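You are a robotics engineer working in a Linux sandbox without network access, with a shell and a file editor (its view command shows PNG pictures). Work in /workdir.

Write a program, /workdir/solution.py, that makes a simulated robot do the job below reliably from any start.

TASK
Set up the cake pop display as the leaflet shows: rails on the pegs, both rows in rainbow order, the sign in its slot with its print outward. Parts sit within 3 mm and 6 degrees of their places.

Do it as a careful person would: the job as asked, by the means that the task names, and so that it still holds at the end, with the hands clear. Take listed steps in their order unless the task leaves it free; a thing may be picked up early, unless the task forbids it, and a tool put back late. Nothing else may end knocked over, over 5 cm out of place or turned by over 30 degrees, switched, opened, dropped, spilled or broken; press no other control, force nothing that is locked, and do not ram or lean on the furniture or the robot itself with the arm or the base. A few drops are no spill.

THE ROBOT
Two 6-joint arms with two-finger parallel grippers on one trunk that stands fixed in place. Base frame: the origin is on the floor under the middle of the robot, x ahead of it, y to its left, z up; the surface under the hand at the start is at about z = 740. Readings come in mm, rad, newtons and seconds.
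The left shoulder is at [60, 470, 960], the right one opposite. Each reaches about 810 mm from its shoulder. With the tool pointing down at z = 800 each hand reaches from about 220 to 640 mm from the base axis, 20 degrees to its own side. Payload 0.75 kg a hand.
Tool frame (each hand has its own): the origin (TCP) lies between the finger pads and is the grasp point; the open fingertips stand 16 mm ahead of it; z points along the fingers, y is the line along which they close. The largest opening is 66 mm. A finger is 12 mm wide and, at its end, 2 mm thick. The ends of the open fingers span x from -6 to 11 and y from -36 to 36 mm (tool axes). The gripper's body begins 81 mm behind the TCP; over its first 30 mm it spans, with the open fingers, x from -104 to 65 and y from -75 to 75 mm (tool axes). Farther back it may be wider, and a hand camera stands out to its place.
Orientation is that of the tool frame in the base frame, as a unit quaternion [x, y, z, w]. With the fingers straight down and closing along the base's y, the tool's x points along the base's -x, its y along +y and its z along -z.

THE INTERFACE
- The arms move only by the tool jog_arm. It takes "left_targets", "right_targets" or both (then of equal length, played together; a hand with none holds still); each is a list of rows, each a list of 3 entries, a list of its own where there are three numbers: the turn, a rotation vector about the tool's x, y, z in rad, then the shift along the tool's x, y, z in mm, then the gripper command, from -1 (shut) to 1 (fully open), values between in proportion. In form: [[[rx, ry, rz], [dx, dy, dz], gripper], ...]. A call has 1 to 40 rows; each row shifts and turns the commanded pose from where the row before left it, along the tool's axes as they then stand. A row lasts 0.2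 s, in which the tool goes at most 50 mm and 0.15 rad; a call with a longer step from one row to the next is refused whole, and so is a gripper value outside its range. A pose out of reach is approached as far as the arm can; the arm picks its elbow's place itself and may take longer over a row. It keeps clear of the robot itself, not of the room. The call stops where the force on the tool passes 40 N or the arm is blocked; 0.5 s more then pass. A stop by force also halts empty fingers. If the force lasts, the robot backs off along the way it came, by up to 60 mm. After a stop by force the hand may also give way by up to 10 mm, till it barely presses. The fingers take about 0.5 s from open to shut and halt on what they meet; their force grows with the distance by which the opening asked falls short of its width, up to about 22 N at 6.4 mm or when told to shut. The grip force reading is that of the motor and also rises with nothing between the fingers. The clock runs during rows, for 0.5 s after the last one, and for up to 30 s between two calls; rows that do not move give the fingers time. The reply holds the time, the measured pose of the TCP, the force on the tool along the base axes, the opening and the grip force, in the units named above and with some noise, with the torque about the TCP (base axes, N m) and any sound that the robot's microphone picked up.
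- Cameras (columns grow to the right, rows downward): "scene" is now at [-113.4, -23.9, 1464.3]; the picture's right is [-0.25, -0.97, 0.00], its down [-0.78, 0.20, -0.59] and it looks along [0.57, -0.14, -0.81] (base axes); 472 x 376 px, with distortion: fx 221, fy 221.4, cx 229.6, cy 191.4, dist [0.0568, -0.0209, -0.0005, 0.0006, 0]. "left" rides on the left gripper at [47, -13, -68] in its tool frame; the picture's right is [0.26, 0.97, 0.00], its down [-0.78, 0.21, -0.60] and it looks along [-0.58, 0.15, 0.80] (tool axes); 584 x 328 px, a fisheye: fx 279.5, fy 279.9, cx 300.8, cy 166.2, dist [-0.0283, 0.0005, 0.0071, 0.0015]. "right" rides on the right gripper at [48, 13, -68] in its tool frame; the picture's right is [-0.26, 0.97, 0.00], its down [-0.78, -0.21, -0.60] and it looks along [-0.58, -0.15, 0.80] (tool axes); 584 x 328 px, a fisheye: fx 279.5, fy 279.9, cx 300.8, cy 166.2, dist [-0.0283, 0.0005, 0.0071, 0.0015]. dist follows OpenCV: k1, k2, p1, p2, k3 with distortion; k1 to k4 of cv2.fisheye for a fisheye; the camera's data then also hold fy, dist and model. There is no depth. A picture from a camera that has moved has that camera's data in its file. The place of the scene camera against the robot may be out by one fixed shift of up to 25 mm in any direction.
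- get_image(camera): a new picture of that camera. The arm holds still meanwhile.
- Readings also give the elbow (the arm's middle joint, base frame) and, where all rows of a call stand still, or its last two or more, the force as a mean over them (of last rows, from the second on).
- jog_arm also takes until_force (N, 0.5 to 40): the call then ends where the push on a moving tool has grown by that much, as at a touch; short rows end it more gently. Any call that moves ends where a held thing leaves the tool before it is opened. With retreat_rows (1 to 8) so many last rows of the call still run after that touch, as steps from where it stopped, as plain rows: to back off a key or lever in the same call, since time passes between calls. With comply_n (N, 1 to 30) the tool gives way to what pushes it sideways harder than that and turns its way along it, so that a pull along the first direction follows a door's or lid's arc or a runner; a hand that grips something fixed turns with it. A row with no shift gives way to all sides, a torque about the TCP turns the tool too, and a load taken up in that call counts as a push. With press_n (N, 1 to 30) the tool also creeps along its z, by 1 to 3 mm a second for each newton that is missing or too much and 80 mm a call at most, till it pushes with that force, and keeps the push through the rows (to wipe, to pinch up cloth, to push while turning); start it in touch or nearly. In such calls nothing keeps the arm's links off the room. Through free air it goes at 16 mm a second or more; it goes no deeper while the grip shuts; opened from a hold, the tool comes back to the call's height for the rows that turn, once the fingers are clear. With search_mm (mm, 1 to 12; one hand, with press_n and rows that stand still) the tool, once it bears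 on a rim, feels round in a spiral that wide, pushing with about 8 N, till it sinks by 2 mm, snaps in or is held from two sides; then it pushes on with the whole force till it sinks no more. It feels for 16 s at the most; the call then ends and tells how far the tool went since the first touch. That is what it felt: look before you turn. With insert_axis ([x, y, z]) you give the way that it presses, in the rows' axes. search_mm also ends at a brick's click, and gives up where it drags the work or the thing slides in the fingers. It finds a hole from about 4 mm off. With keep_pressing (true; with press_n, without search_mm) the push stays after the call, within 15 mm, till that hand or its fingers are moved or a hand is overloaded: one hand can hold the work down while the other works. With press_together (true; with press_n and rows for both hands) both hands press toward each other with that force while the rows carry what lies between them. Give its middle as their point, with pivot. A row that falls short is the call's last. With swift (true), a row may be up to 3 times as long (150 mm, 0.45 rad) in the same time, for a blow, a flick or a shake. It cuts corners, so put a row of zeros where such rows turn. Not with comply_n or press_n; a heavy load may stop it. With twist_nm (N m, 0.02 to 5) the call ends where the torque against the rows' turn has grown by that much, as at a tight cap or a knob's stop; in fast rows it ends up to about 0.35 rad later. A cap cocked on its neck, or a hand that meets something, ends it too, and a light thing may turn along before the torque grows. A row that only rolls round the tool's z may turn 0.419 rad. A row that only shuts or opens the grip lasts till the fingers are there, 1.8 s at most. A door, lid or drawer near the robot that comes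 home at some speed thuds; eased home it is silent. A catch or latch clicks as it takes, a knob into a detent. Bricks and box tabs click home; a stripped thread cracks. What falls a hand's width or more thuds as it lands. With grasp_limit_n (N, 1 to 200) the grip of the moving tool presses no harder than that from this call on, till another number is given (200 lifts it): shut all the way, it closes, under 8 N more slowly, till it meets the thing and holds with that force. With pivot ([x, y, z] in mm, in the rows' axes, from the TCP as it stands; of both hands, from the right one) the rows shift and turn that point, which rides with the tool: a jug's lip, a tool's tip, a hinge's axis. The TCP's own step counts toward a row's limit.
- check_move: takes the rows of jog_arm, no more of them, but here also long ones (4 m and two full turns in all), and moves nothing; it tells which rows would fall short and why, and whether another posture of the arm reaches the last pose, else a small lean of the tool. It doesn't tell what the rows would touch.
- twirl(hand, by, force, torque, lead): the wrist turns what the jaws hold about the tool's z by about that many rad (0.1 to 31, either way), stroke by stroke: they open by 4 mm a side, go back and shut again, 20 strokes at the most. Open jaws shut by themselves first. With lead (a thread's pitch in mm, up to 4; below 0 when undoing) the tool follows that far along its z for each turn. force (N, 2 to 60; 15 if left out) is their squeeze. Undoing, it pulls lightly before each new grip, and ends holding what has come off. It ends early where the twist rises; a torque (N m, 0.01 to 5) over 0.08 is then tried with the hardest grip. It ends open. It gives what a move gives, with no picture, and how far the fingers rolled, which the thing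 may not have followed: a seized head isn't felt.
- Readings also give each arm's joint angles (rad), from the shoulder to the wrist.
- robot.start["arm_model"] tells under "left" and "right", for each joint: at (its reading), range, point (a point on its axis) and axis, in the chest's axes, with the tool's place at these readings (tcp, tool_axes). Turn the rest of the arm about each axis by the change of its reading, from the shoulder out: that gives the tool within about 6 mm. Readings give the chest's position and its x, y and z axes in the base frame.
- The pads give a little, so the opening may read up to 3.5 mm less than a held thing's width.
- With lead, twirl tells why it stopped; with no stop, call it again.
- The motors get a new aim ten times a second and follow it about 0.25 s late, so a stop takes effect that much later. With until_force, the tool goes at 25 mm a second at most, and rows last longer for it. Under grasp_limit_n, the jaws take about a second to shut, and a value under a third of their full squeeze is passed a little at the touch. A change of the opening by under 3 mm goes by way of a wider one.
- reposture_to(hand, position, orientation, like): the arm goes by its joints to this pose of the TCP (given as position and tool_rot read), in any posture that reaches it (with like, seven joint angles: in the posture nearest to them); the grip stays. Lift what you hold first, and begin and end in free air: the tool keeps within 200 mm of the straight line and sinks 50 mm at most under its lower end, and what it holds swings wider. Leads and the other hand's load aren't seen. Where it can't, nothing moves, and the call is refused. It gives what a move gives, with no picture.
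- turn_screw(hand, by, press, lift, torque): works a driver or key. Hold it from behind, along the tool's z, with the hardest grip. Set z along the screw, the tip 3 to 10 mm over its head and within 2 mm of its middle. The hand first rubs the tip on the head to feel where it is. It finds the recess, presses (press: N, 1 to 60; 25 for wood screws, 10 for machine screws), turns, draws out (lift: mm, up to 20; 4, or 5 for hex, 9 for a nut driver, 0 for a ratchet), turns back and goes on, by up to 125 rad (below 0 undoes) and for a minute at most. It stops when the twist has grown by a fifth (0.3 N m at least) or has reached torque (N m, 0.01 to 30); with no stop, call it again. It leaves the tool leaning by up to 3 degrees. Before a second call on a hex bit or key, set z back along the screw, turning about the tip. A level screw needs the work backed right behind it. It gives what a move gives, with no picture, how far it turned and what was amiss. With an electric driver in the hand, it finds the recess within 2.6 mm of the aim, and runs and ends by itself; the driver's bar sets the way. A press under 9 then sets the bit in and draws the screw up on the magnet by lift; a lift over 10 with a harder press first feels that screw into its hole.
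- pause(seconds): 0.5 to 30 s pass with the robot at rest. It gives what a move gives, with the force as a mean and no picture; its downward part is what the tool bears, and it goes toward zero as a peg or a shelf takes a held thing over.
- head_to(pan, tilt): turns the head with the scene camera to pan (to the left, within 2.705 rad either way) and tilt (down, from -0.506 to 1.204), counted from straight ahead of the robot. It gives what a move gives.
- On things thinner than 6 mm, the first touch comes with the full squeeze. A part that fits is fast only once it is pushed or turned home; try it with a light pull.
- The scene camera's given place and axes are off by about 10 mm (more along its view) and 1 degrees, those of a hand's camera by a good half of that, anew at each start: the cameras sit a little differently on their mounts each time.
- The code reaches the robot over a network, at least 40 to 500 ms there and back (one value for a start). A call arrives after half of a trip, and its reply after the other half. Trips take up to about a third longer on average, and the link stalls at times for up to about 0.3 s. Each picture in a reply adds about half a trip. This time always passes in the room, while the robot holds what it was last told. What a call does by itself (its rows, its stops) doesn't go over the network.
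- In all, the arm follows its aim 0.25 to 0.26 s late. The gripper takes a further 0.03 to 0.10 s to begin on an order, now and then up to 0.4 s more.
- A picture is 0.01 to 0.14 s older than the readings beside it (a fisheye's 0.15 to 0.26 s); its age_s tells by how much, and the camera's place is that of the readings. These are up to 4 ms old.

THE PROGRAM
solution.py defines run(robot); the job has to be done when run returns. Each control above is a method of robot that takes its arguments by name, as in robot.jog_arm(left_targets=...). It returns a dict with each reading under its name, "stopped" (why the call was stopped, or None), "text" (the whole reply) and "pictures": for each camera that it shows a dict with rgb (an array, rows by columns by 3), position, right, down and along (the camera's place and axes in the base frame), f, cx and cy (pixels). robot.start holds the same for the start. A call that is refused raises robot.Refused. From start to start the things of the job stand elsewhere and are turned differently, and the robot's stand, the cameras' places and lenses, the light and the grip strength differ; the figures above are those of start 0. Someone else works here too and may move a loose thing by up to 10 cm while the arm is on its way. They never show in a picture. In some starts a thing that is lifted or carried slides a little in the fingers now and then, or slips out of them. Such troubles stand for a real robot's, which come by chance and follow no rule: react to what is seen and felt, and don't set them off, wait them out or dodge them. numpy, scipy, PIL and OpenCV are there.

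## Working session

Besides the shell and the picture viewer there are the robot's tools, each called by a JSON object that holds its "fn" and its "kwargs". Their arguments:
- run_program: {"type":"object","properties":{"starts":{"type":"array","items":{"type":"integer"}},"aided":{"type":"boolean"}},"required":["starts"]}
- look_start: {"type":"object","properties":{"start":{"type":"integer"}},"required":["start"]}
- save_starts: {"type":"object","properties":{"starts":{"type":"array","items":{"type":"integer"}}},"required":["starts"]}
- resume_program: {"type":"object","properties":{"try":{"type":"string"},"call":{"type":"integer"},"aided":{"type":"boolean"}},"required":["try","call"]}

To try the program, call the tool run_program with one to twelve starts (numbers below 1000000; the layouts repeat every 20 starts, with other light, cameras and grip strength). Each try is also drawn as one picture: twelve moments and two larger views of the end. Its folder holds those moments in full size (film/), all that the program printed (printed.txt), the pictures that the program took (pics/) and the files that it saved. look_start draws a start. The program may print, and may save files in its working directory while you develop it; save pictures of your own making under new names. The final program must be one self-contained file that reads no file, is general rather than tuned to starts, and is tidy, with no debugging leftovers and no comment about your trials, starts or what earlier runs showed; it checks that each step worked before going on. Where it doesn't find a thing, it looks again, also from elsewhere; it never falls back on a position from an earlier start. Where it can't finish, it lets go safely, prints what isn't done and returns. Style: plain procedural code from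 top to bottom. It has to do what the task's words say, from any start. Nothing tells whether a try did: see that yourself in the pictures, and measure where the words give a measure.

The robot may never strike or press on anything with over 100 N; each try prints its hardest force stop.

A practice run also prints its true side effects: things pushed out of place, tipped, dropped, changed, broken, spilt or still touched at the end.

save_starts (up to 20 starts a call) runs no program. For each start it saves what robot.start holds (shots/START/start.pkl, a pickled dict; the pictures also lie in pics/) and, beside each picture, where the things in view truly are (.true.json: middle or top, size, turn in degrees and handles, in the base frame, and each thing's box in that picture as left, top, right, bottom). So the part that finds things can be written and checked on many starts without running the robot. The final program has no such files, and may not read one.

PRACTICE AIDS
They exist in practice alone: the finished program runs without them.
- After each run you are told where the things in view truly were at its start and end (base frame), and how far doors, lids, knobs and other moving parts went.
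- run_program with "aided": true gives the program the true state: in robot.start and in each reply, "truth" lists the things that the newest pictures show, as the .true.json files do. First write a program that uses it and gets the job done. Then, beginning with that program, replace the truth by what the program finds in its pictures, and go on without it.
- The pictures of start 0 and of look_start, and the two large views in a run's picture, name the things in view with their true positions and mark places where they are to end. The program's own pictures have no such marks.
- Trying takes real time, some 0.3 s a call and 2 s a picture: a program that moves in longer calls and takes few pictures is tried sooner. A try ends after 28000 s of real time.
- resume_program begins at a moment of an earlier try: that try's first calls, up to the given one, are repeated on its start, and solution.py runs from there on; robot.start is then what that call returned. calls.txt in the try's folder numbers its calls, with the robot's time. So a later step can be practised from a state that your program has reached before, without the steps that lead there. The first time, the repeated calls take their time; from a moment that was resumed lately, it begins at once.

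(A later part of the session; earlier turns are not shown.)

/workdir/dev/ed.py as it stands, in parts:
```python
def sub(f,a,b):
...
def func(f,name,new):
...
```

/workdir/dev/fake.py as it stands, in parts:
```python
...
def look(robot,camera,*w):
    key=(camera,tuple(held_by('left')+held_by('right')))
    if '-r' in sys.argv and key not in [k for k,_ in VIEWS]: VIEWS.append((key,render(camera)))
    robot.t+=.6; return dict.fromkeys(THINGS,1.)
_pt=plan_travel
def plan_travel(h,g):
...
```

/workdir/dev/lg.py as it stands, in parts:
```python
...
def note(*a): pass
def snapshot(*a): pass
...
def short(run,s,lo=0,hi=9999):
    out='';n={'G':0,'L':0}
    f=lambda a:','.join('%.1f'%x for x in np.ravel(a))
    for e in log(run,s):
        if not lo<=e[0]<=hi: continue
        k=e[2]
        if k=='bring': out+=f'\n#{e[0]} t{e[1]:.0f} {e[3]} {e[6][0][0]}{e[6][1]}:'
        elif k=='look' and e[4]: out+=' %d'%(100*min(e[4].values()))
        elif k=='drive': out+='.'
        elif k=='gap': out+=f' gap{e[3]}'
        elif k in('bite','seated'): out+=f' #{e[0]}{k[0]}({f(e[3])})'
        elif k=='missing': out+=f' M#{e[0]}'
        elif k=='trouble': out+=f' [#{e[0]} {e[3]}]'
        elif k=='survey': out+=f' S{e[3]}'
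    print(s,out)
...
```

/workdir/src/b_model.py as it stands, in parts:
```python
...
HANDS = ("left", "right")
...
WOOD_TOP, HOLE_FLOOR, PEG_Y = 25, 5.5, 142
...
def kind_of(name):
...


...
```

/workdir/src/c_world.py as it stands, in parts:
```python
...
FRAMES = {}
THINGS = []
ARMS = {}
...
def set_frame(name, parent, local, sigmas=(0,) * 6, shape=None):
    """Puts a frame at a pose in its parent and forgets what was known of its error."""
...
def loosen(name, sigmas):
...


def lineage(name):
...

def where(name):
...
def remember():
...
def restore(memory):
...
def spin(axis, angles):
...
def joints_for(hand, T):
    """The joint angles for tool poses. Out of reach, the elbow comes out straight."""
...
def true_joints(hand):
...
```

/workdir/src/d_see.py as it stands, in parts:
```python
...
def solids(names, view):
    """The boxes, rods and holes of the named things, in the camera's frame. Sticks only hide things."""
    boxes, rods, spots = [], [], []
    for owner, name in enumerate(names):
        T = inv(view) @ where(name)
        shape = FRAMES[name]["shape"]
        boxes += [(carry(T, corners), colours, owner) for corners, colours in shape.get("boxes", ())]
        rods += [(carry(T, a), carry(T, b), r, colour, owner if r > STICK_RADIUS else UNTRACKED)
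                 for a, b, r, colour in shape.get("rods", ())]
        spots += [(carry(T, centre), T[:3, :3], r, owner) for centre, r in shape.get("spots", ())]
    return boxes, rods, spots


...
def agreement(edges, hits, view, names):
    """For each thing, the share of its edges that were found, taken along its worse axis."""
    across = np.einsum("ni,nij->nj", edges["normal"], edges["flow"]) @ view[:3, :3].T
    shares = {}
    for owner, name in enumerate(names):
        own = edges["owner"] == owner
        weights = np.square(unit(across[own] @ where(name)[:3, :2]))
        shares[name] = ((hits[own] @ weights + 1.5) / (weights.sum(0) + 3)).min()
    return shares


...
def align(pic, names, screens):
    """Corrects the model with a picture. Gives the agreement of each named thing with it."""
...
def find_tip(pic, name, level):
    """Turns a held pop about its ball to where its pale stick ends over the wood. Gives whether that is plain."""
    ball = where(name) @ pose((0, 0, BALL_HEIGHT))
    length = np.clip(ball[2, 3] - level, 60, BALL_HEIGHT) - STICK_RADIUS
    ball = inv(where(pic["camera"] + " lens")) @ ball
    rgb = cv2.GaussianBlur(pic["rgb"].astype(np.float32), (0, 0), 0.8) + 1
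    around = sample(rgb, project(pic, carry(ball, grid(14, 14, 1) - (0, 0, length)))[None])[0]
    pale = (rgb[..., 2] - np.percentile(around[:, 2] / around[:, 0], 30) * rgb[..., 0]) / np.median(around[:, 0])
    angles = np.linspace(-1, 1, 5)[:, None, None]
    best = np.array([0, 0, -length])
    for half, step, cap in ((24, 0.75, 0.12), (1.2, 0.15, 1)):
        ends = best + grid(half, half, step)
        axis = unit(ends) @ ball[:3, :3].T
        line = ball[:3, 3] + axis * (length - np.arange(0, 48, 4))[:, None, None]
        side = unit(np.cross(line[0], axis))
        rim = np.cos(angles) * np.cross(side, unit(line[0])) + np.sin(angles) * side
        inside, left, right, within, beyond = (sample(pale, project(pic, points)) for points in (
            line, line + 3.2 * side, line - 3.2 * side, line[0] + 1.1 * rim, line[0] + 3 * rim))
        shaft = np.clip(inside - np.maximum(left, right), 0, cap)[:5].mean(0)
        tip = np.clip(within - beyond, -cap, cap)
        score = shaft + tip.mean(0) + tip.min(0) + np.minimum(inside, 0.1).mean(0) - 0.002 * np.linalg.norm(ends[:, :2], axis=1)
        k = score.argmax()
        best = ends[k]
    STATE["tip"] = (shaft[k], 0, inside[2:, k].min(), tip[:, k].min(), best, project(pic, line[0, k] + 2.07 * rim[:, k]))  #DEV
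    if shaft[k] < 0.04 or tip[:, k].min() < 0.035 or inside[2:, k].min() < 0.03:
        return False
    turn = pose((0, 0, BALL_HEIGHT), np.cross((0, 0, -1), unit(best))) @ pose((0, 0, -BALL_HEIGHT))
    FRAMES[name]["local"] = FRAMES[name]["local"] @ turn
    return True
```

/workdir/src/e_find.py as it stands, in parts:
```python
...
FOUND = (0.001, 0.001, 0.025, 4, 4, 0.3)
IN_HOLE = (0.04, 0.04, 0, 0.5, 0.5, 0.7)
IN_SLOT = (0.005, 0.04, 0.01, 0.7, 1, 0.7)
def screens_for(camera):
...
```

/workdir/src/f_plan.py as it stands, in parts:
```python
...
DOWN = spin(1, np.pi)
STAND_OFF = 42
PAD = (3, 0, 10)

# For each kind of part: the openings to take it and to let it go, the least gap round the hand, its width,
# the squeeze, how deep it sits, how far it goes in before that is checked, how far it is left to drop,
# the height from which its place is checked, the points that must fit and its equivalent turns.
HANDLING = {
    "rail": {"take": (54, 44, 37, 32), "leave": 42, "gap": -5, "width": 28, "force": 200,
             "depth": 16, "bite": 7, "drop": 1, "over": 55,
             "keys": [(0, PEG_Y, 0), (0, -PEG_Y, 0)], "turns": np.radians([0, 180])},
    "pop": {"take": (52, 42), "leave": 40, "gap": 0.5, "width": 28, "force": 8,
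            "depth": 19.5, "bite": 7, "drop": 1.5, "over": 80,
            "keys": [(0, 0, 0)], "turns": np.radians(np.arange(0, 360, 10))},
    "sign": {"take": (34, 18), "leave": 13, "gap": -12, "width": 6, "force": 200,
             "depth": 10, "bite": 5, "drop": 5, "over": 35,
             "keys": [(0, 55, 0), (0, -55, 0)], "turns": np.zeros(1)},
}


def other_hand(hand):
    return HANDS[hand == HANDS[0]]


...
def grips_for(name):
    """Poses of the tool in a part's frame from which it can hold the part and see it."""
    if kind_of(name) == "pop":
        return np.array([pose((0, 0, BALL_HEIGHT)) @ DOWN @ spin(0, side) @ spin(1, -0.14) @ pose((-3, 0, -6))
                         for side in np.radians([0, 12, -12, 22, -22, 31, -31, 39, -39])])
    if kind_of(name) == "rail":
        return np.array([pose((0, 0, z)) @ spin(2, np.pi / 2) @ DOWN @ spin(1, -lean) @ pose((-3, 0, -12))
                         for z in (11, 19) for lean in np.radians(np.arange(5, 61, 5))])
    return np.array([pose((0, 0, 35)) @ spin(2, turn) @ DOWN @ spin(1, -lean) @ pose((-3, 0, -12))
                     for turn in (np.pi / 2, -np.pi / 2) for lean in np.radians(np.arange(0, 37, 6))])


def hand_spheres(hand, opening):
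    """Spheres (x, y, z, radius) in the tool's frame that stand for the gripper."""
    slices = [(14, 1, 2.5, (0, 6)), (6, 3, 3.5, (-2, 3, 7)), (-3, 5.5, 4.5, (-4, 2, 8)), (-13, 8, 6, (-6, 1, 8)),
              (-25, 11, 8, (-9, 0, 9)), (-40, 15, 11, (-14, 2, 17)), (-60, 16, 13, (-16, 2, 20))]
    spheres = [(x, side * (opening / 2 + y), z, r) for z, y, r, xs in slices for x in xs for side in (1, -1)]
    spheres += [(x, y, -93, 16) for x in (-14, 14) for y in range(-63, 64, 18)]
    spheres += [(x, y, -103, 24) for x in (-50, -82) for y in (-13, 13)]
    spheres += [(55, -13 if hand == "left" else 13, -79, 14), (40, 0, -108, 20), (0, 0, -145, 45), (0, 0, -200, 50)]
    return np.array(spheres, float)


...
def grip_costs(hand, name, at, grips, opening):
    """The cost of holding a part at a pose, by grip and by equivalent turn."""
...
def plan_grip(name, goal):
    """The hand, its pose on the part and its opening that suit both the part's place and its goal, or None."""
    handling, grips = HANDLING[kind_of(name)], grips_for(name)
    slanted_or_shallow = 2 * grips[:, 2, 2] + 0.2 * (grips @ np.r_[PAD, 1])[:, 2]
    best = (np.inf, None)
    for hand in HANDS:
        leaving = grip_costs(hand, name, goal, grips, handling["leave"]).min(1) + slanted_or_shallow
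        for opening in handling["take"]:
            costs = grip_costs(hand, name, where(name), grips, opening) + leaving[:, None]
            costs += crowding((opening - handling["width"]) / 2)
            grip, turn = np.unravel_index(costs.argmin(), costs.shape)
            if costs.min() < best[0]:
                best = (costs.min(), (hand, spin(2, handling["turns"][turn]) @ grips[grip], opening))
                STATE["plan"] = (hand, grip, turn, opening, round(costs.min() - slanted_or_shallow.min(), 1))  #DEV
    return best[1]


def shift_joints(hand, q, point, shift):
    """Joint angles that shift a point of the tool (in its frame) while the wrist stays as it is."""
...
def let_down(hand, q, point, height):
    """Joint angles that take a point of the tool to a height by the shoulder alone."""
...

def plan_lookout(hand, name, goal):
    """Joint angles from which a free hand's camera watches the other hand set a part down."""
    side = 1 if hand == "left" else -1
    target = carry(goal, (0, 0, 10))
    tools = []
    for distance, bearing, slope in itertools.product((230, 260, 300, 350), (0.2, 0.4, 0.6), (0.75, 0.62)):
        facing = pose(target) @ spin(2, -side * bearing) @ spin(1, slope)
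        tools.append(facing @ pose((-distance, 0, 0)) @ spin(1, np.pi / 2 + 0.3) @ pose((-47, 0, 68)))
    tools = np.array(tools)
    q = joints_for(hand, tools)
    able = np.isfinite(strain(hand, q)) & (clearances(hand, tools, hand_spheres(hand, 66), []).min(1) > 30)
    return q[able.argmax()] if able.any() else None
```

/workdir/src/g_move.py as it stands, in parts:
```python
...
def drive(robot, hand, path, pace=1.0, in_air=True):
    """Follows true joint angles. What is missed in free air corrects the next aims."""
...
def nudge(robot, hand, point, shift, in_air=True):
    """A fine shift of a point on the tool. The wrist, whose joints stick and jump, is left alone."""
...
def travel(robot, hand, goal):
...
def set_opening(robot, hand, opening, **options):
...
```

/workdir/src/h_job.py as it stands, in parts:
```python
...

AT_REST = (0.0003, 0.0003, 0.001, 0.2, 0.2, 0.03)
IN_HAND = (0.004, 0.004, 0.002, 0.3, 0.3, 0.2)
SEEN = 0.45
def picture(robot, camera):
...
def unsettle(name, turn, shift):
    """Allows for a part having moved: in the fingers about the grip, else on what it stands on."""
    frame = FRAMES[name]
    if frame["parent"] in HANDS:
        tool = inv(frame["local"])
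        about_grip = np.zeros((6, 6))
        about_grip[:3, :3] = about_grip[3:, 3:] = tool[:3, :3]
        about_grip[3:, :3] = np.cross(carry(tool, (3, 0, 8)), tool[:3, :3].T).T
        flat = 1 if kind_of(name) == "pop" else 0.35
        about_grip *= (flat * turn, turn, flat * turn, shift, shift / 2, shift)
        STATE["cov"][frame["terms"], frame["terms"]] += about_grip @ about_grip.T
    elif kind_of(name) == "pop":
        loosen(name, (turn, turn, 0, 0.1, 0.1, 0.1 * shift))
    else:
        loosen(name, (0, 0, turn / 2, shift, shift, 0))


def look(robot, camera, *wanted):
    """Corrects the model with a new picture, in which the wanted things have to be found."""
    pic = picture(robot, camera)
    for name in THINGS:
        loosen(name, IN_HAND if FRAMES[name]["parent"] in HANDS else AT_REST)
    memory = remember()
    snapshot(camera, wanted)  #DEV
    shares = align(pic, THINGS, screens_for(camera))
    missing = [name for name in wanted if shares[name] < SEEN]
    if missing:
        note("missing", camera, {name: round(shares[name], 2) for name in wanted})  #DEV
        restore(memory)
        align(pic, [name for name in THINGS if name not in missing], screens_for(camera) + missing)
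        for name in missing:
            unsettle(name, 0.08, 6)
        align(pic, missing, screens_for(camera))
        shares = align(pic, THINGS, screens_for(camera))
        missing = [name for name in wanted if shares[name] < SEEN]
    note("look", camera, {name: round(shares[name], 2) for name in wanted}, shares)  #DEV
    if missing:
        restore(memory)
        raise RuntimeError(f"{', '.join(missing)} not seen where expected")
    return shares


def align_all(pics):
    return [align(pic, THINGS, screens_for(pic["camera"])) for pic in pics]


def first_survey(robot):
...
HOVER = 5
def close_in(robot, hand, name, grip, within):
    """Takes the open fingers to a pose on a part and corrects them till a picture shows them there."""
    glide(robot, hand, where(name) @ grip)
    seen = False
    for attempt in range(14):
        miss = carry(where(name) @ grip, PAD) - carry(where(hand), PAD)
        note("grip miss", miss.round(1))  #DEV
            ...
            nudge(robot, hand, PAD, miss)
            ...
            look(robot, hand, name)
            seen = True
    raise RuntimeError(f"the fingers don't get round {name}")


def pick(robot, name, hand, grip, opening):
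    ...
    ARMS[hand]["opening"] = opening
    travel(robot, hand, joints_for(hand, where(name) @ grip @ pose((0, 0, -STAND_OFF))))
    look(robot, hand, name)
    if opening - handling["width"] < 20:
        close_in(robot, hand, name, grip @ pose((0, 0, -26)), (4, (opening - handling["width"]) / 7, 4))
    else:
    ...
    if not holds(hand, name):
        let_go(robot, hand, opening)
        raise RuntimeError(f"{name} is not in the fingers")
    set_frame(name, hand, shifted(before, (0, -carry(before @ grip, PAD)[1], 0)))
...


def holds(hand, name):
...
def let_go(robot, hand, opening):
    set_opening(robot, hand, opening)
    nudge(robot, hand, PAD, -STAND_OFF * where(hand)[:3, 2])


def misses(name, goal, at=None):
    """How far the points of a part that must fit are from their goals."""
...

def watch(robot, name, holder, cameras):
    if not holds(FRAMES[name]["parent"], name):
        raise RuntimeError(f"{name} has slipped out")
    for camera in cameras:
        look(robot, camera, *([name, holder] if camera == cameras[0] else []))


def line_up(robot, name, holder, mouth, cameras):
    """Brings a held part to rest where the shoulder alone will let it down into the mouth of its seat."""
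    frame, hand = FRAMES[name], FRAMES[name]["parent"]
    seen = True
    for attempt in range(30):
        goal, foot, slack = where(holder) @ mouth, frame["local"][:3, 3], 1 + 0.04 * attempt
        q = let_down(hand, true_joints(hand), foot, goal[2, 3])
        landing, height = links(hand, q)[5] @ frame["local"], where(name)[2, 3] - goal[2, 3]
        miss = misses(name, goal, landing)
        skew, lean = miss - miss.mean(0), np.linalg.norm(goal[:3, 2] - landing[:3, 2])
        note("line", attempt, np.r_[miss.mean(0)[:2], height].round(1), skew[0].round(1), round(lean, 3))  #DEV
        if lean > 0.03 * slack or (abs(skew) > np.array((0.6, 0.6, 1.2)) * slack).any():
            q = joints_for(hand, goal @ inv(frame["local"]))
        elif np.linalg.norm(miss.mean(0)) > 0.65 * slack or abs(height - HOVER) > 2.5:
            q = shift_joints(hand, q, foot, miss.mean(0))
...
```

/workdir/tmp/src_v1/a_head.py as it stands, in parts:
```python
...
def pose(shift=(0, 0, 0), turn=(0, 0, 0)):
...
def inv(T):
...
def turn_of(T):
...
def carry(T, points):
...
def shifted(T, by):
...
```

View /workdir/tmp/m.png

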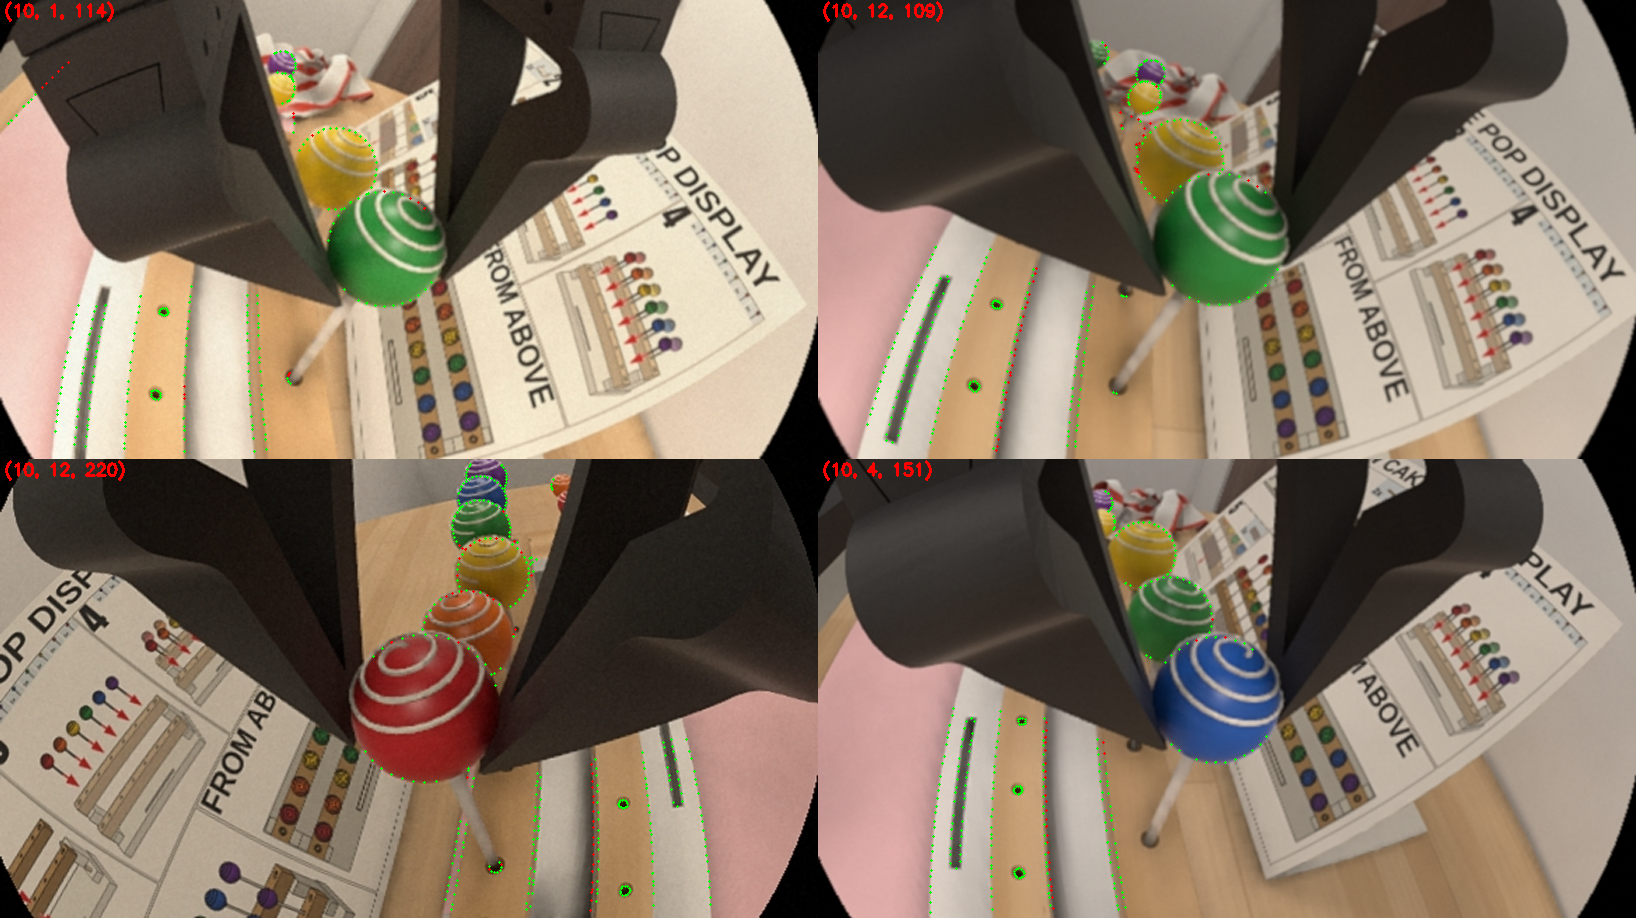

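```bash
cd /workdir/dev; python - <<'E'
exec(open('ed.py').read())
sub('src/d_see.py','np.arange(0, 48, 4)','np.arange(0, 33, 4)')
sub('src/d_see.py','''    """For each thing, the share of its edges that were found, taken along its worse axis."""''','''    """For each thing with all that it bears, the share of the edges that were found, along its worse axis."""''')
sub('src/d_see.py','''    for owner, name in enumerate(names):
        own = edges["owner"] == owner
''','''    for name in names:
        own = np.array([name in lineage(other) for other in names])[edges["owner"]]
''')
sub('src/f_plan.py','(x, y, -93, 16)','(x, y, -89, 16)')
sub('src/f_plan.py','''    return np.array([pose((0, 0, 35)) @ spin(2, turn) @ DOWN @ spin(1, -lean) @ pose((-3, 0, -12))
                     for turn in (np.pi / 2, -np.pi / 2) for lean in np.radians(np.arange(0, 37, 6))])''',
'''    return np.array([pose((0, y, 37.5)) @ spin(2, turn) @ DOWN @ spin(1, -lean) @ pose((-3, 0, -12))
                     for y in (0, 42, -42) for turn in (np.pi / 2, -np.pi / 2) for lean in np.radians([0, 4, 8, 13, 18])])''')
sub('src/f_plan.py','''    slanted_or_shallow = 2 * grips[:, 2, 2] + 0.2 * (grips @ np.r_[PAD, 1])[:, 2]''','''    awkward = 2 * grips[:, 2, 2] + abs(grips @ np.r_[PAD, 1]) @ (0, 0.04, 0.2, 0)''')
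sub('src/f_plan.py','''grip_costs(hand, name, goal, grips, handling["leave"]).min(1) + slanted_or_shallow''','''grip_costs(hand, name, goal @ handling["release"], grips, handling["leave"]).min(1) + awkward''')
sub('src/f_plan.py','slanted_or_shallow.min()','awkward.min()')
s=open('/workdir/src/f_plan.py').read()
a=s.index('# For each kind of part');b=s.index('def other_hand')
s=s[:a]+'''# For each kind of part: the openings to take it and to let it go, the least gap round the hand, its width,
# the squeeze, the height from which its place is checked, how deep it sits, how far it goes in at first,
# its pose in its seat when it is let go, the points that must fit and its equivalent turns.
# The sign is let go early and leaning back, which keeps the gripper's body off the front row.
HANDLING = {
    "rail": {"take": (54, 44, 37, 32), "leave": 42, "gap": -5, "width": 28, "force": 200,
             "over": 55, "depth": 16, "bite": 7.5, "release": pose((0, 0, 1)),
             "keys": [(0, PEG_Y, 0), (0, -PEG_Y, 0)], "turns": np.radians([0, 180])},
    "pop": {"take": (52, 42), "leave": 40, "gap": 0.5, "width": 28, "force": 8,
            "over": 80, "depth": 19.5, "bite": 7.5, "release": pose((0, 0, 1.5)),
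            "keys": [(0, 0, 0)], "turns": np.radians(np.arange(0, 360, 10))},
    "sign": {"take": (34, 18), "leave": 12, "gap": -12, "width": 6, "force": 200,
             "over": 35, "depth": 10, "bite": 4, "release": pose((0, 0, 6), (0, -0.11, 0)),
             "keys": [(0, 55, 0), (0, -55, 0)], "turns": np.zeros(1)},
}


'''+s[b:]
open('/workdir/src/f_plan.py','w').write(s)

func('src/h_job.py','look','''
def look(robot, camera, *wanted):
    """Corrects the model with a new picture, in which the wanted things have to be found."""
    pic = picture(robot, camera)
    for name in THINGS:
        if FRAMES[name]["parent"] in HANDS:
            unsettle(name, 0.008, 0.3)
        else:
            loosen(name, SWAY if kind_of(name) == "pop" else CREEP)
    memory = remember()
    snapshot(camera, wanted)  #DEV
    shares = align(pic, THINGS, screens_for(camera))
    missing = [name for name in wanted if shares[name] < SEEN]
    if missing:
        note("missing", camera, {name: round(shares[name], 2) for name in wanted})  #DEV
        restore(memory)
        doubtful = [name for name in THINGS if set(lineage(name)) & set(missing)]
        align(pic, [name for name in THINGS if name not in doubtful], screens_for(camera) + doubtful)
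        for name in missing:
            unsettle(name, 0.08, 6)
        align(pic, doubtful, screens_for(camera))
        shares = align(pic, THINGS, screens_for(camera))
        missing = [name for name in wanted if shares[name] < SEEN + 0.1 * (name in missing)]
    note("look", camera, {name: round(shares[name], 2) for name in wanted}, shares)  #DEV
    if missing:
        restore(memory)
        raise RuntimeError(f"{', '.join(missing)} not seen where expected")
    return pic
''')
sub('src/h_job.py','''AT_REST = (0.0003, 0.0003, 0.001, 0.2, 0.2, 0.03)
IN_HAND = (0.004, 0.004, 0.002, 0.3, 0.3, 0.2)''','''CREEP = (0.0002, 0.0002, 0.0007, 0.12, 0.12, 0.02)
SWAY = (0.006, 0.006, 0, 0, 0, 0.02)''')
sub('src/h_job.py','loosen(name, (turn, turn, 0, 0.1, 0.1, 0.1 * shift))','loosen(name, (turn / 2, turn / 2, 0, 0, 0, shift / 2))')
sub('src/e_find.py','IN_HOLE = (0.04, 0.04, 0, 0.5, 0.5, 0.7)','IN_HOLE = (0.03, 0.03, 0, 0, 0, 0.7)')
func('src/h_job.py','watch','''
def watch(robot, name, holder, cameras):
    """Looks at a held part over its seat. Gives whether the end that has to go in could be made out."""
    if not holds(FRAMES[name]["parent"], name):
        raise RuntimeError(f"{name} has slipped out")
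    pic = look(robot, cameras[0], name, "stand")
    for camera in cameras[1:]:
        look(robot, camera)
    return kind_of(name) != "pop" or find_tip(pic, name, where(holder)[2, 3] + WOOD_TOP)


def seek_tip(robot, name, holder, cameras):
    """Watches a held part, and moves a pop across the rail till its stick's end shows against the wood."""
    for across in (0, -13, 26):
        if across:
            note("seek", across)  #DEV
            nudge(robot, FRAMES[name]["parent"], FRAMES[name]["local"][:3, 3], (across, 0, 3))
        if watch(robot, name, holder, cameras):
            return
    raise RuntimeError(f"the stick of {name} can't be made out")
''')
sub('src/h_job.py','''    seen = True
    for attempt in range(30):''','''    seen = watch(robot, name, holder, cameras)
    for attempt in range(30):''')
sub('src/h_job.py','''            watch(robot, name, holder, cameras)
            seen = True''','''            seek_tip(robot, name, holder, cameras)
            seen = True''')
func('src/h_job.py','place','''
def goes_in(robot, name, holder, mouth, cameras):
    """Lets a lined-up part down a little. Gives whether it went in; if not, it is lifted again."""
    hand, handling = FRAMES[name]["parent"], HANDLING[kind_of(name)]
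    foot, level = FRAMES[name]["local"][:3, 3], (where(holder) @ mouth)[2, 3]
    drive(robot, hand, let_down(hand, true_joints(hand), foot, level - handling["bite"]), 0.3, in_air=False)
    unsettle(name, 0.02, 1)
    seen = watch(robot, name, holder, cameras)
    miss = misses(name, where(holder) @ mouth)
    note("bite", miss.round(1), seen)  #DEV
    if name != "sign":
        if seen and miss[:, 2].min() > 3.2 and abs(miss[:, :2]).max() < 3:
            return True
    elif miss[:, 2].min() > -3 and abs(miss[:, :2]).max() < 2:
        set_opening(robot, hand, handling["leave"])
        loosen(name, (0.02, 0.06, 0, 0.5, 0.5, 4))
        look(robot, cameras[0], name)
        note("slid", misses(name, where(holder) @ mouth).round(1))  #DEV
        if misses(name, where(holder) @ mouth)[:, 2].mean() > 4:
            return True
        set_opening(robot, hand, 0)
        loosen(name, (0.02, 0.06, 0.02, 1, 0.5, 1))
    drive(robot, hand, let_down(hand, true_joints(hand), foot, level + HOVER + 2), 0.4, in_air=False)
    unsettle(name, 0.02, 1)
    return False


def carry_over(robot, name, holder, mouth):
    """Takes a held part over its seat, which is checked from higher up. Gives the cameras that watch it."""
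    frame, hand = FRAMES[name], FRAMES[name]["parent"]
    near, cameras = shifted(mouth, (0, 0, 13)), [hand]
    q = joints_for(hand, where(holder) @ near @ inv(frame["local"]))
    travel(robot, hand, shift_joints(hand, q, frame["local"][:3, 3], (0, 0, HANDLING[kind_of(name)]["over"])))
    unsettle(name, 0.04 * (kind_of(name) != "pop"), 1.5)
    if kind_of(name) != "pop":
        cameras.insert(0, other_hand(hand))
        lookout = plan_lookout(cameras[0], where(holder) @ mouth)
        if lookout is not None:
            ARMS[cameras[0]]["opening"] = 16
            travel(robot, cameras[0], lookout)
    look(robot, cameras[0], name, "stand")
    travel(robot, hand, joints_for(hand, where(holder) @ near @ inv(frame["local"])))
    unsettle(name, 0.02 * (kind_of(name) != "pop"), 1)
    return cameras


def place(robot, name, holder, seat):
    frame, handling = FRAMES[name], HANDLING[kind_of(name)]
    hand, release = frame["parent"], seat @ handling["release"]
    mouth = shifted(release, (0, 0, handling["depth"] - handling["release"][2, 3]))
    costs = grip_costs(hand, name, where(holder) @ release, inv(frame["local"])[None], handling["leave"])[0]
    if not np.isfinite(costs.min()):
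        raise RuntimeError(f"the place of {name} is out of reach")
    set_frame(name, hand, frame["local"] @ spin(2, -handling["turns"][costs.argmin()]))
    cameras = carry_over(robot, name, holder, mouth)
    for _ in range(7):
        line_up(robot, name, holder, mouth, cameras)
        if goes_in(robot, name, holder, mouth, cameras):
            break
    else:
        raise RuntimeError(f"{name} does not go in")
    if name != "sign":
        grasped = carry(inv(frame["local"]), PAD)
        nudge(robot, hand, PAD, carry(where(holder) @ release, grasped) - carry(where(name), grasped), in_air=False)
        set_opening(robot, hand, handling["leave"])
    set_frame(name, holder, seat, IN_HOLE if kind_of(name) == "pop" else IN_SLOT)
    loosen(name, (0.02 * (name == "sign"), 0, 0, 0, 0, 3))
    withdraw(robot, hand)
    look(robot, cameras[0], name)
    note("seated", misses(name, where(holder) @ seat).round(1), turn_of(frame["local"]).round(3))  #DEV
''')
func('src/h_job.py','let_go','''
def withdraw(robot, hand):
    nudge(robot, hand, PAD, -STAND_OFF * where(hand)[:3, 2])
''')
sub('src/h_job.py','        let_go(robot, hand, opening)\n','        set_opening(robot, hand, opening)\n        withdraw(robot, hand)\n')
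sub('src/h_job.py','''-STAND_OFF))))
    look(robot, hand, name)''','''-STAND_OFF))))
    if kind_of(name) == "pop":
        loosen(name, IN_HOLE)
    look(robot, hand, name)''')
sub('src/f_plan.py','def plan_lookout(hand, name, goal):','def plan_lookout(hand, goal):')
sub('dev/fake.py','_pt=plan_travel','def find_tip(*a): return True\n_pt=plan_travel')
sub('dev/fake.py','    robot.t+=.6;',"    if FRAMES['sign']['parent'] in HANDS and ARMS[FRAMES['sign']['parent']]['opening']>5: FRAMES['sign']['local']=FRAMES['sign']['local']@pose((0,0,-5))\n    robot.t+=.6;")
sub('dev/lg.py',"elif k in('bite','seated'): out+=f' #{e[0]}{k[0]}","elif k in('bite','seated','slid','seek'): out+=f' #{e[0]}{k[:3]}")
E
(for a in "0 0 0 0" "7 -23 0 0" "0 0 30 20" "7 -23 0 -40"; do (echo "$a: $(python fake.py $a 2>&1 | uniq | tail -5)") & done; wait)
```

```text
0 0 0 0: rai2 r3/54/1 | rai1 r7/54/2 | yel1 r7/52/1 | gre1 r5/52/1 | blu1 r3/52/0 | pur1 r1/52/0 | ora2 l6/52/1 | red2 l4/52/0 | pur2 l3/52/0 | pur2 r4/52/0 | red1 r7/52/1 | ora1 r5/52/1 | blu2 l8/52/2 | gre2 l6/52/1 | yel2 l4/52/0 | sign r3/34/5 | t 446.0000000000011 cpu 9.18218305
7 -23 0 0: rai2 r2/54/1 | rai1 r7/54/2 | yel1 r5/52/1 | gre1 r5/52/1 | blu1 r3/52/0 | pur1 r1/52/0 | ora2 l6/52/1 | red2 l4/52/0 | pur2 l3/52/0 | pur2 r5/52/1 | red1 r7/52/1 | ora1 r5/52/1 | blu2 l6/52/1 | blu2 r3/52/0 | gre2 l8/52/1 | yel2 l6/52/1 | sign r3/34/5 | t 469.4000000000015 cpu 9.306507963
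0 0 30 20: rai2 r5/54/2 | rai1 r10/54/4 | gre1 r8/52/1 | blu1 r5/52/1 | pur1 r3/52/0 | yel2 l8/52/1 | ora2 l6/52/1 | red2 l4/52/0 | pur2 l5/52/0 | pur2 r6/52/1 | red1 r5/52/1 | red1 l5/52/0 | blu2 l8/52/2 | gre2 l8/52/1 | ora1 r7/52/1 | yel1 r5/52/1 | sign r3/34/5 | t 469.5000000000014 cpu 9.396205913
7 -23 0 -40: rai2 r0/54/1 | T (0, 0, -3) rai1 r5/54/2 | ora1 r8/52/1 | yel1 r4/52/1 | gre1 r3/52/0 | blu1 r1/52/0 | pur1 r0/52/0 | red2 l6/52/1 | pur2 l5/52/1 | pur2 r4/52/0 | red1 r6/52/1 | blu2 l6/52/1 | blu2 r3/52/0 | gre2 l6/52/1 | gre2 r3/52/0 | yel2 l8/52/1 | ora2 l6/52/1 | sign r3/34/5 | t 492.00000000000176 cpu 10.497893896
```

```bash
cd /workdir; wc -l src/*.py; cat src/a_head.py src/b_model.py src/c_world.py
```

```text
   70 src/a_head.py
   85 src/b_model.py
  169 src/c_world.py
  264 src/d_see.py
  139 src/e_find.py
  190 src/f_plan.py
   98 src/g_move.py
  376 src/h_job.py
 1391 total
"""Sets up the cake pop display: rails, back row, front row, sign.

The program keeps a 3-D model of the parts, of the cameras' mounts and of the
arms' errors. Every picture corrects that model along the edges it predicts.
Lengths are in mm; poses are 4 x 4 matrices.
"""
import itertools

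import cv2
import numpy as np
from scipy.optimize import linear_sum_assignment
from scipy.spatial.transform import Rotation


def unit(v):
    v = np.asarray(v, float)
    return v / (np.linalg.norm(v, axis=-1, keepdims=True) + 1e-12)


def pose(shift=(0, 0, 0), turn=(0, 0, 0)):
    T = np.eye(4)
    T[:3, :3] = cv2.Rodrigues(np.array(turn, float))[0]
    T[:3, 3] = shift
    return T


def inv(T):
    return np.linalg.inv(T)


def turn_of(T):
    return Rotation.from_matrix(T[:3, :3]).as_rotvec()


def carry(T, points):
    return np.asarray(points, float) @ T[:3, :3].T + T[:3, 3]


def shifted(T, by):
    return pose(by) @ T


def from_axes(axes, position):
    u, _, vt = np.linalg.svd(np.column_stack(axes))
    T = pose(position)
    T[:3, :3] = u @ vt
    return T


def camera_pose(pic):
    return from_axes([pic["right"], pic["down"], pic["along"]], pic["position"])


def project(pic, P):
    """Pixels of points given in the camera's frame."""
    k = pic["dist"]
    if pic["model"] == "fisheye":
        r = np.hypot(P[..., 0], P[..., 1]) + 1e-9
        a = np.arctan2(r, P[..., 2])
        s = np.minimum(a * a, 2.0)
        gain = a * (1 + s * (k[0] + s * (k[1] + s * (k[2] + s * k[3])))) / r
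        x, y = P[..., 0] * gain, P[..., 1] * gain
    else:
        depth = np.maximum(P[..., 2], 1.0)
        a, b = P[..., 0] / depth, P[..., 1] / depth
        s = np.minimum(a * a + b * b, 3.0)
        gain = 1 + s * (k[0] + s * (k[1] + s * k[4]))
        x = a * gain + 2 * k[2] * a * b + k[3] * (s + 2 * a * a)
        y = b * gain + k[2] * (s + 2 * b * b) + 2 * k[3] * a * b
    return np.stack([pic["f"] * x + pic["cx"], pic["fy"] * y + pic["cy"]], -1)


# ---------------------------------------------------------------- the parts
# Each part's origin is the middle of its foot; x points away from the robot.

HANDS = ("left", "right")
CAMERAS = ("scene",) + HANDS
RAINBOW = {"red": (155, 63, 60), "orange": (188, 108, 64), "yellow": (200, 167, 60),
           "green": (67, 109, 63), "blue": (75, 96, 148), "purple": (107, 70, 121)}
TABLE, DARK = (205, 170, 125), (40, 25, 10)
PINK = ((205, 160, 165), (160, 115, 120))
WOOD = ((200, 163, 118), (135, 98, 70))
WHITE = ((228, 226, 222), (175, 170, 165))
GREY = ((95, 93, 90),) * 2
PRINT = ((135, 90, 115),) * 2
BLACK = ((42, 40, 38),) * 2

BOARD_HEIGHT = 748
BALL_HEIGHT, BALL_RADIUS, STICK_RADIUS = 89.5, 14.16, 2.07
WOOD_TOP, HOLE_FLOOR, PEG_Y = 25, 5.5, 142
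RAIL_SEATS = {"back": (46.4, 0, 75.3), "front": (-11.6, 0, 33.2)}
SIGN_SEAT = (-56.4, 0, 7.5)

CORNERS = np.array(list(itertools.product((0, 1), repeat=3)))
EDGES = [(i, i + b) for b in (1, 2, 4) for i in range(8) if not i & b]
FACES = np.array([[i for i in range(8) if bool(i & b) == side] for b in (4, 2, 1) for side in (False, True)])


def box(xs, ys, zs, colours):
    """Eight corners, with the colours of the top and of the sides."""
    spans = np.array([sorted(xs), sorted(ys), sorted(zs)], float)
    return spans[np.arange(3), CORNERS], colours


SHAPES = {
    "board": {"boxes": [box((-160, 160), (-370, 370), (-8, 0), PINK)]},
    "stand": {
        "boxes": [box((-72, 72), (-155, 155), (0, 17.5), WHITE), box((-59.7, -53.1), (-55.7, 55.7), (14, 17.52), GREY)]
        + [box(xs, (s * 131, s * 153), (17.5, top), WHITE)
           for s in (1, -1) for xs, top in (((-34.8, 16.6), 33.2), ((16.6, 69.9), 75.3))],
        "rods": [((x, s * PEG_Y, z), (x, s * PEG_Y, z + 12.5), 3.7, (180, 140, 100))
                 for s in (1, -1) for x, _, z in RAIL_SEATS.values()]},
    "rail": {
        "boxes": [box((-13.9, 13.9), (-154.8, 154.8), (0, WOOD_TOP), WOOD)],
        "spots": [((0, 115 - 46 * i, WOOD_TOP - 1), 2.4) for i in range(6)]
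        + [((0, s * PEG_Y, WOOD_TOP - 1.2), 4.3) for s in (1, -1)]},
    "block": {
        "boxes": [box((-85, 85), (-54.5, 54.5), (0, WOOD_TOP), WOOD)],
        "spots": [((x, y, WOOD_TOP - 1), 2.4) for x in (-60, 0, 60) for y in (-30, 30)]},
    "rest": {"boxes": [box((-22, 22), (-66, 66), (0, 16), WOOD)]},
    "sign": {
        "boxes": [box((-3, 3), (-55, 55), (0, 40), (WHITE[0], (205, 175, 168)))]
        + [box((-3.05, -2.9), word, (19.6, 32.8), PRINT) for word in ((9.7, -17.8), (-22, -50.5))]},
}


def pop_shape(colour):
    ball = (0, 0, BALL_HEIGHT)
    return {"rods": [(ball, ball, BALL_RADIUS, RAINBOW[colour]),
                     ((0, 0, STICK_RADIUS), (0, 0, BALL_HEIGHT - BALL_RADIUS), STICK_RADIUS, (170, 160, 152))]}


def kind_of(name):
    return name.split()[0]


def hole_seats(holder):
    """The poses of pops in a rail or a block, from left to right."""
    return [pose((x, y, HOLE_FLOOR)) for (x, y, _), _ in SHAPES[kind_of(holder)]["spots"][:6]]


FINGER_END = [(16, -1.9, 8.1, 0, 1.3), (-22, -14.8, 15.9, 3.35, 17.4)]
FINGER_HULL = [(17, -2.7, 9, -0.8, 3.5), (-30, -19, 19, 3, 23), (-48, -28, 33, 3, 30), (-64, -28, 32, 4, 30)]
FINGER_ROOT = [(-20, -20, 21, 0, 21)] + FINGER_HULL[1:]


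def fingers(gap, cuts):
    """Both fingers in the tool's frame, from cross-sections: z, two x, two y counted from the pad."""
    boxes = []
    for side in (1, -1):
        for front, back in zip(cuts, cuts[1:]):
            corners = [(cut[1 + i], side * (gap / 2 + cut[3 + j]), cut[0])
                       for i in (0, 1) for j in (0, 1) for cut in (back, front)]
            boxes.append((np.array(corners, float), BLACK))
    return {"boxes": boxes}


# ---------------------------------------------------------------- the model
# A tree of frames. Each has six error terms (turn, shift) in one covariance.

FRAMES = {}
THINGS = []
ARMS = {}
STATE = {}


def new_terms(sigmas):
    n = len(STATE["cov"])
    terms = slice(n, n + len(sigmas))
    STATE["cov"] = np.pad(STATE["cov"], (0, len(sigmas)))
    STATE["cov"][terms, terms] = np.diag(np.square(sigmas))
    return terms


def set_frame(name, parent, local, sigmas=(0,) * 6, shape=None):
    """Puts a frame at a pose in its parent and forgets what was known of its error."""
    if name not in FRAMES:
        FRAMES[name] = {"terms": new_terms(np.zeros(6)), "shape": SHAPES.get(kind_of(name), {})}
    frame = FRAMES[name]
    frame.update(parent=parent, local=local, shape=shape or frame["shape"])
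    STATE["cov"][frame["terms"], :] = 0
    STATE["cov"][:, frame["terms"]] = 0
    loosen(name, sigmas)


def loosen(name, sigmas):
    terms = FRAMES[name]["terms"]
    STATE["cov"][terms, terms] += np.diag(np.square(sigmas))


def lineage(name):
    while name:
        yield name
        name = FRAMES[name]["parent"]


def where(name):
    T = np.eye(4)
    for link in lineage(name):
        T = FRAMES[link]["local"] @ T
    return T


def correct(change):
    for frame in FRAMES.values():
        d = change[frame["terms"]]
        frame["local"] = frame["local"] @ pose(d[3:], d[:3])
    for hand, arm in ARMS.items():
        arm["errors"] = arm["errors"] + change[arm["terms"]].reshape(2, 6)
        FRAMES[hand]["local"] = links(hand, true_joints(hand))[5]


def remember():
    return (STATE["cov"].copy(), {name: frame["local"] for name, frame in FRAMES.items()},
            {hand: arm["errors"] for hand, arm in ARMS.items()})


def restore(memory):
    cov, poses, errors = memory
    STATE["cov"] = np.pad(cov, (0, len(STATE["cov"]) - len(cov)))
    for name, local in poses.items():
        FRAMES[name]["local"] = local
    for hand in HANDS:
        ARMS[hand]["errors"] = errors[hand]


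# ---------------------------------------------------------------- the arms
# A joint's true angle is its reading, a fixed offset and a part that wanders with the posture.

JOINTS = [0, 1, 3, 4, 5, 6]
AXES = (2, 1, 1, 2, 1, 2)
OFFSETS = np.array([0.025, 0.018, 0.025, 0.05, 0.04, 0.05])
WANDER = np.array([0.004, 0.005, 0.006, 0.008, 0.008, 0.008])
FRICTION = np.array([0.003, 0.017, 0.007, 0.005, 0.0035, 0.004])


def spin(axis, angles):
    T = np.tile(np.eye(4), np.shape(angles) + (1, 1))
    i, j = (axis + 1) % 3, (axis + 2) % 3
    T[..., i, i] = T[..., j, j] = np.cos(angles)
    T[..., j, i], T[..., i, j] = np.sin(angles), -np.sin(angles)
    return T


def links(hand, q):
    """The frames of the six joints; the last one is the tool's."""
    upper, fore, wrist = ARMS[hand]["lengths"]
    T, frames = pose(ARMS[hand]["shoulder"]), []
    for j, length in enumerate((0, 0, upper, fore, 0, wrist)):
        T = T @ pose((0, 0, length)) @ spin(AXES[j], q[..., j])
        frames.append(T)
    return frames


def joints_for(hand, T):
    """The joint angles for tool poses. Out of reach, the elbow comes out straight."""
    upper, fore, wrist = ARMS[hand]["lengths"]
    x, y, z = np.moveaxis(T[..., :3, 3] - wrist * T[..., :3, 2] - ARMS[hand]["shoulder"], -1, 0)
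    bend = np.arccos(np.clip((x * x + y * y + z * z - upper ** 2 - fore ** 2) / (2 * upper * fore), -1, 1))
    lift = np.arctan2(np.hypot(x, y), z) - np.arctan2(fore * np.sin(bend), upper + fore * np.cos(bend))
    waist = np.arctan2(y, x)
    M = spin(1, -lift - bend) @ spin(2, -waist) @ T
    return np.stack([waist, lift, bend, np.arctan2(M[..., 1, 2], M[..., 0, 2]),
                     np.arccos(np.clip(M[..., 2, 2], -1, 1)), np.arctan2(M[..., 2, 1], -M[..., 2, 0])], -1)


def true_joints(hand):
    return ARMS[hand]["q"] + ARMS[hand]["errors"].sum(0)


def reach_to(hand, T):
    return np.linalg.norm(T[:2, 3] - ARMS[hand]["shoulder"][:2])


def joint_effects(hand, q, point):
    """For each joint, the turn of the tool and the shift of a point on it."""
    frames = links(hand, q)
    axes = np.array([T[:3, k] for T, k in zip(frames, AXES)])
    return axes, np.cross(axes, [point - T[:3, 3] for T in frames])


def error_jacobian(hand):
    tool = where(hand)
    turns, shifts = joint_effects(hand, true_joints(hand), tool[:3, 3])
    return np.tile(np.hstack([turns @ tool[:3, :3], shifts @ tool[:3, :3]]).T, 2)


def add_arm(hand, start):
    model = start["arm_model"][hand]
    points = np.array(model["point"], float) + start["chest position"]
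    tool = from_axes(model["tool_axes"], np.add(model["tcp"], start["chest position"]))
    bones = np.diff([points[1], points[3], points[5], tool[:3, 3]], axis=0)
    arm = ARMS[hand] = {"shoulder": points[1], "lengths": np.linalg.norm(bones, axis=1)}
    q = joints_for(hand, tool)
    turns, shifts = joint_effects(hand, q, tool[:3, 3])
    signs = np.sign((turns * np.array(model["axis"])[JOINTS]).sum(1))
    terms = new_terms(np.r_[OFFSETS, WANDER])
    arm.update(q=q, aim=q, signs=signs, zero=q - signs * np.array(model["at"])[JOINTS], terms=terms,
               errors=np.zeros((2, 6)), friction=FRICTION, opening=66, gap=66)
    offsets = slice(terms.start, terms.start + 6)
    STATE["cov"][offsets, offsets] = inv(np.diag(OFFSETS ** -2) + shifts @ shifts.T / 5 ** 2)


def arm_shape(hand):
    """The arm's links and the gripper's body in the tool's frame, as far as they hide things."""
    frames = links(hand, true_joints(hand))
    shoulder, elbow, wrist = carry(inv(frames[5]), [T[:3, 3] for T in frames[1:4]])
    return {"boxes": [box((-33, 33), (-82, 82), (-115, -62), BLACK), box((-106, 68), (-36, 36), (-128, -66), BLACK)],
            "rods": [(a, b, 45, BLACK[0]) for a, b in ((shoulder, elbow), (elbow, wrist), (wrist, (0, 0, -140)))]}


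def take_readings(reply):
    for hand, arm in ARMS.items():
        q = arm["zero"] + arm["signs"] * np.array(reply[hand + "_joint angles"])[JOINTS]
        tcp = links(hand, q)[5][:3, 3]
        q += np.linalg.pinv(joint_effects(hand, q, tcp)[1].T) @ np.clip(reply[hand + "_position"] - tcp, -1, 1)
        kept = np.exp(-2 * np.linalg.norm(q - arm["q"]) - 0.02)
        wander = slice(arm["terms"].start + 6, arm["terms"].stop)
        STATE["cov"][wander, :] *= kept
        STATE["cov"][:, wander] *= kept
        STATE["cov"][wander, wander] += np.diag((1 - kept ** 2) * WANDER ** 2)
        arm.update(q=q, gap=reply[hand + "_finger_gap"], errors=arm["errors"] * [[1], [kept]])
        set_frame(hand, None, links(hand, true_joints(hand))[5], shape=fingers(arm["gap"], FINGER_HULL))
        set_frame(hand + " arm", hand, np.eye(4), shape=arm_shape(hand))
```

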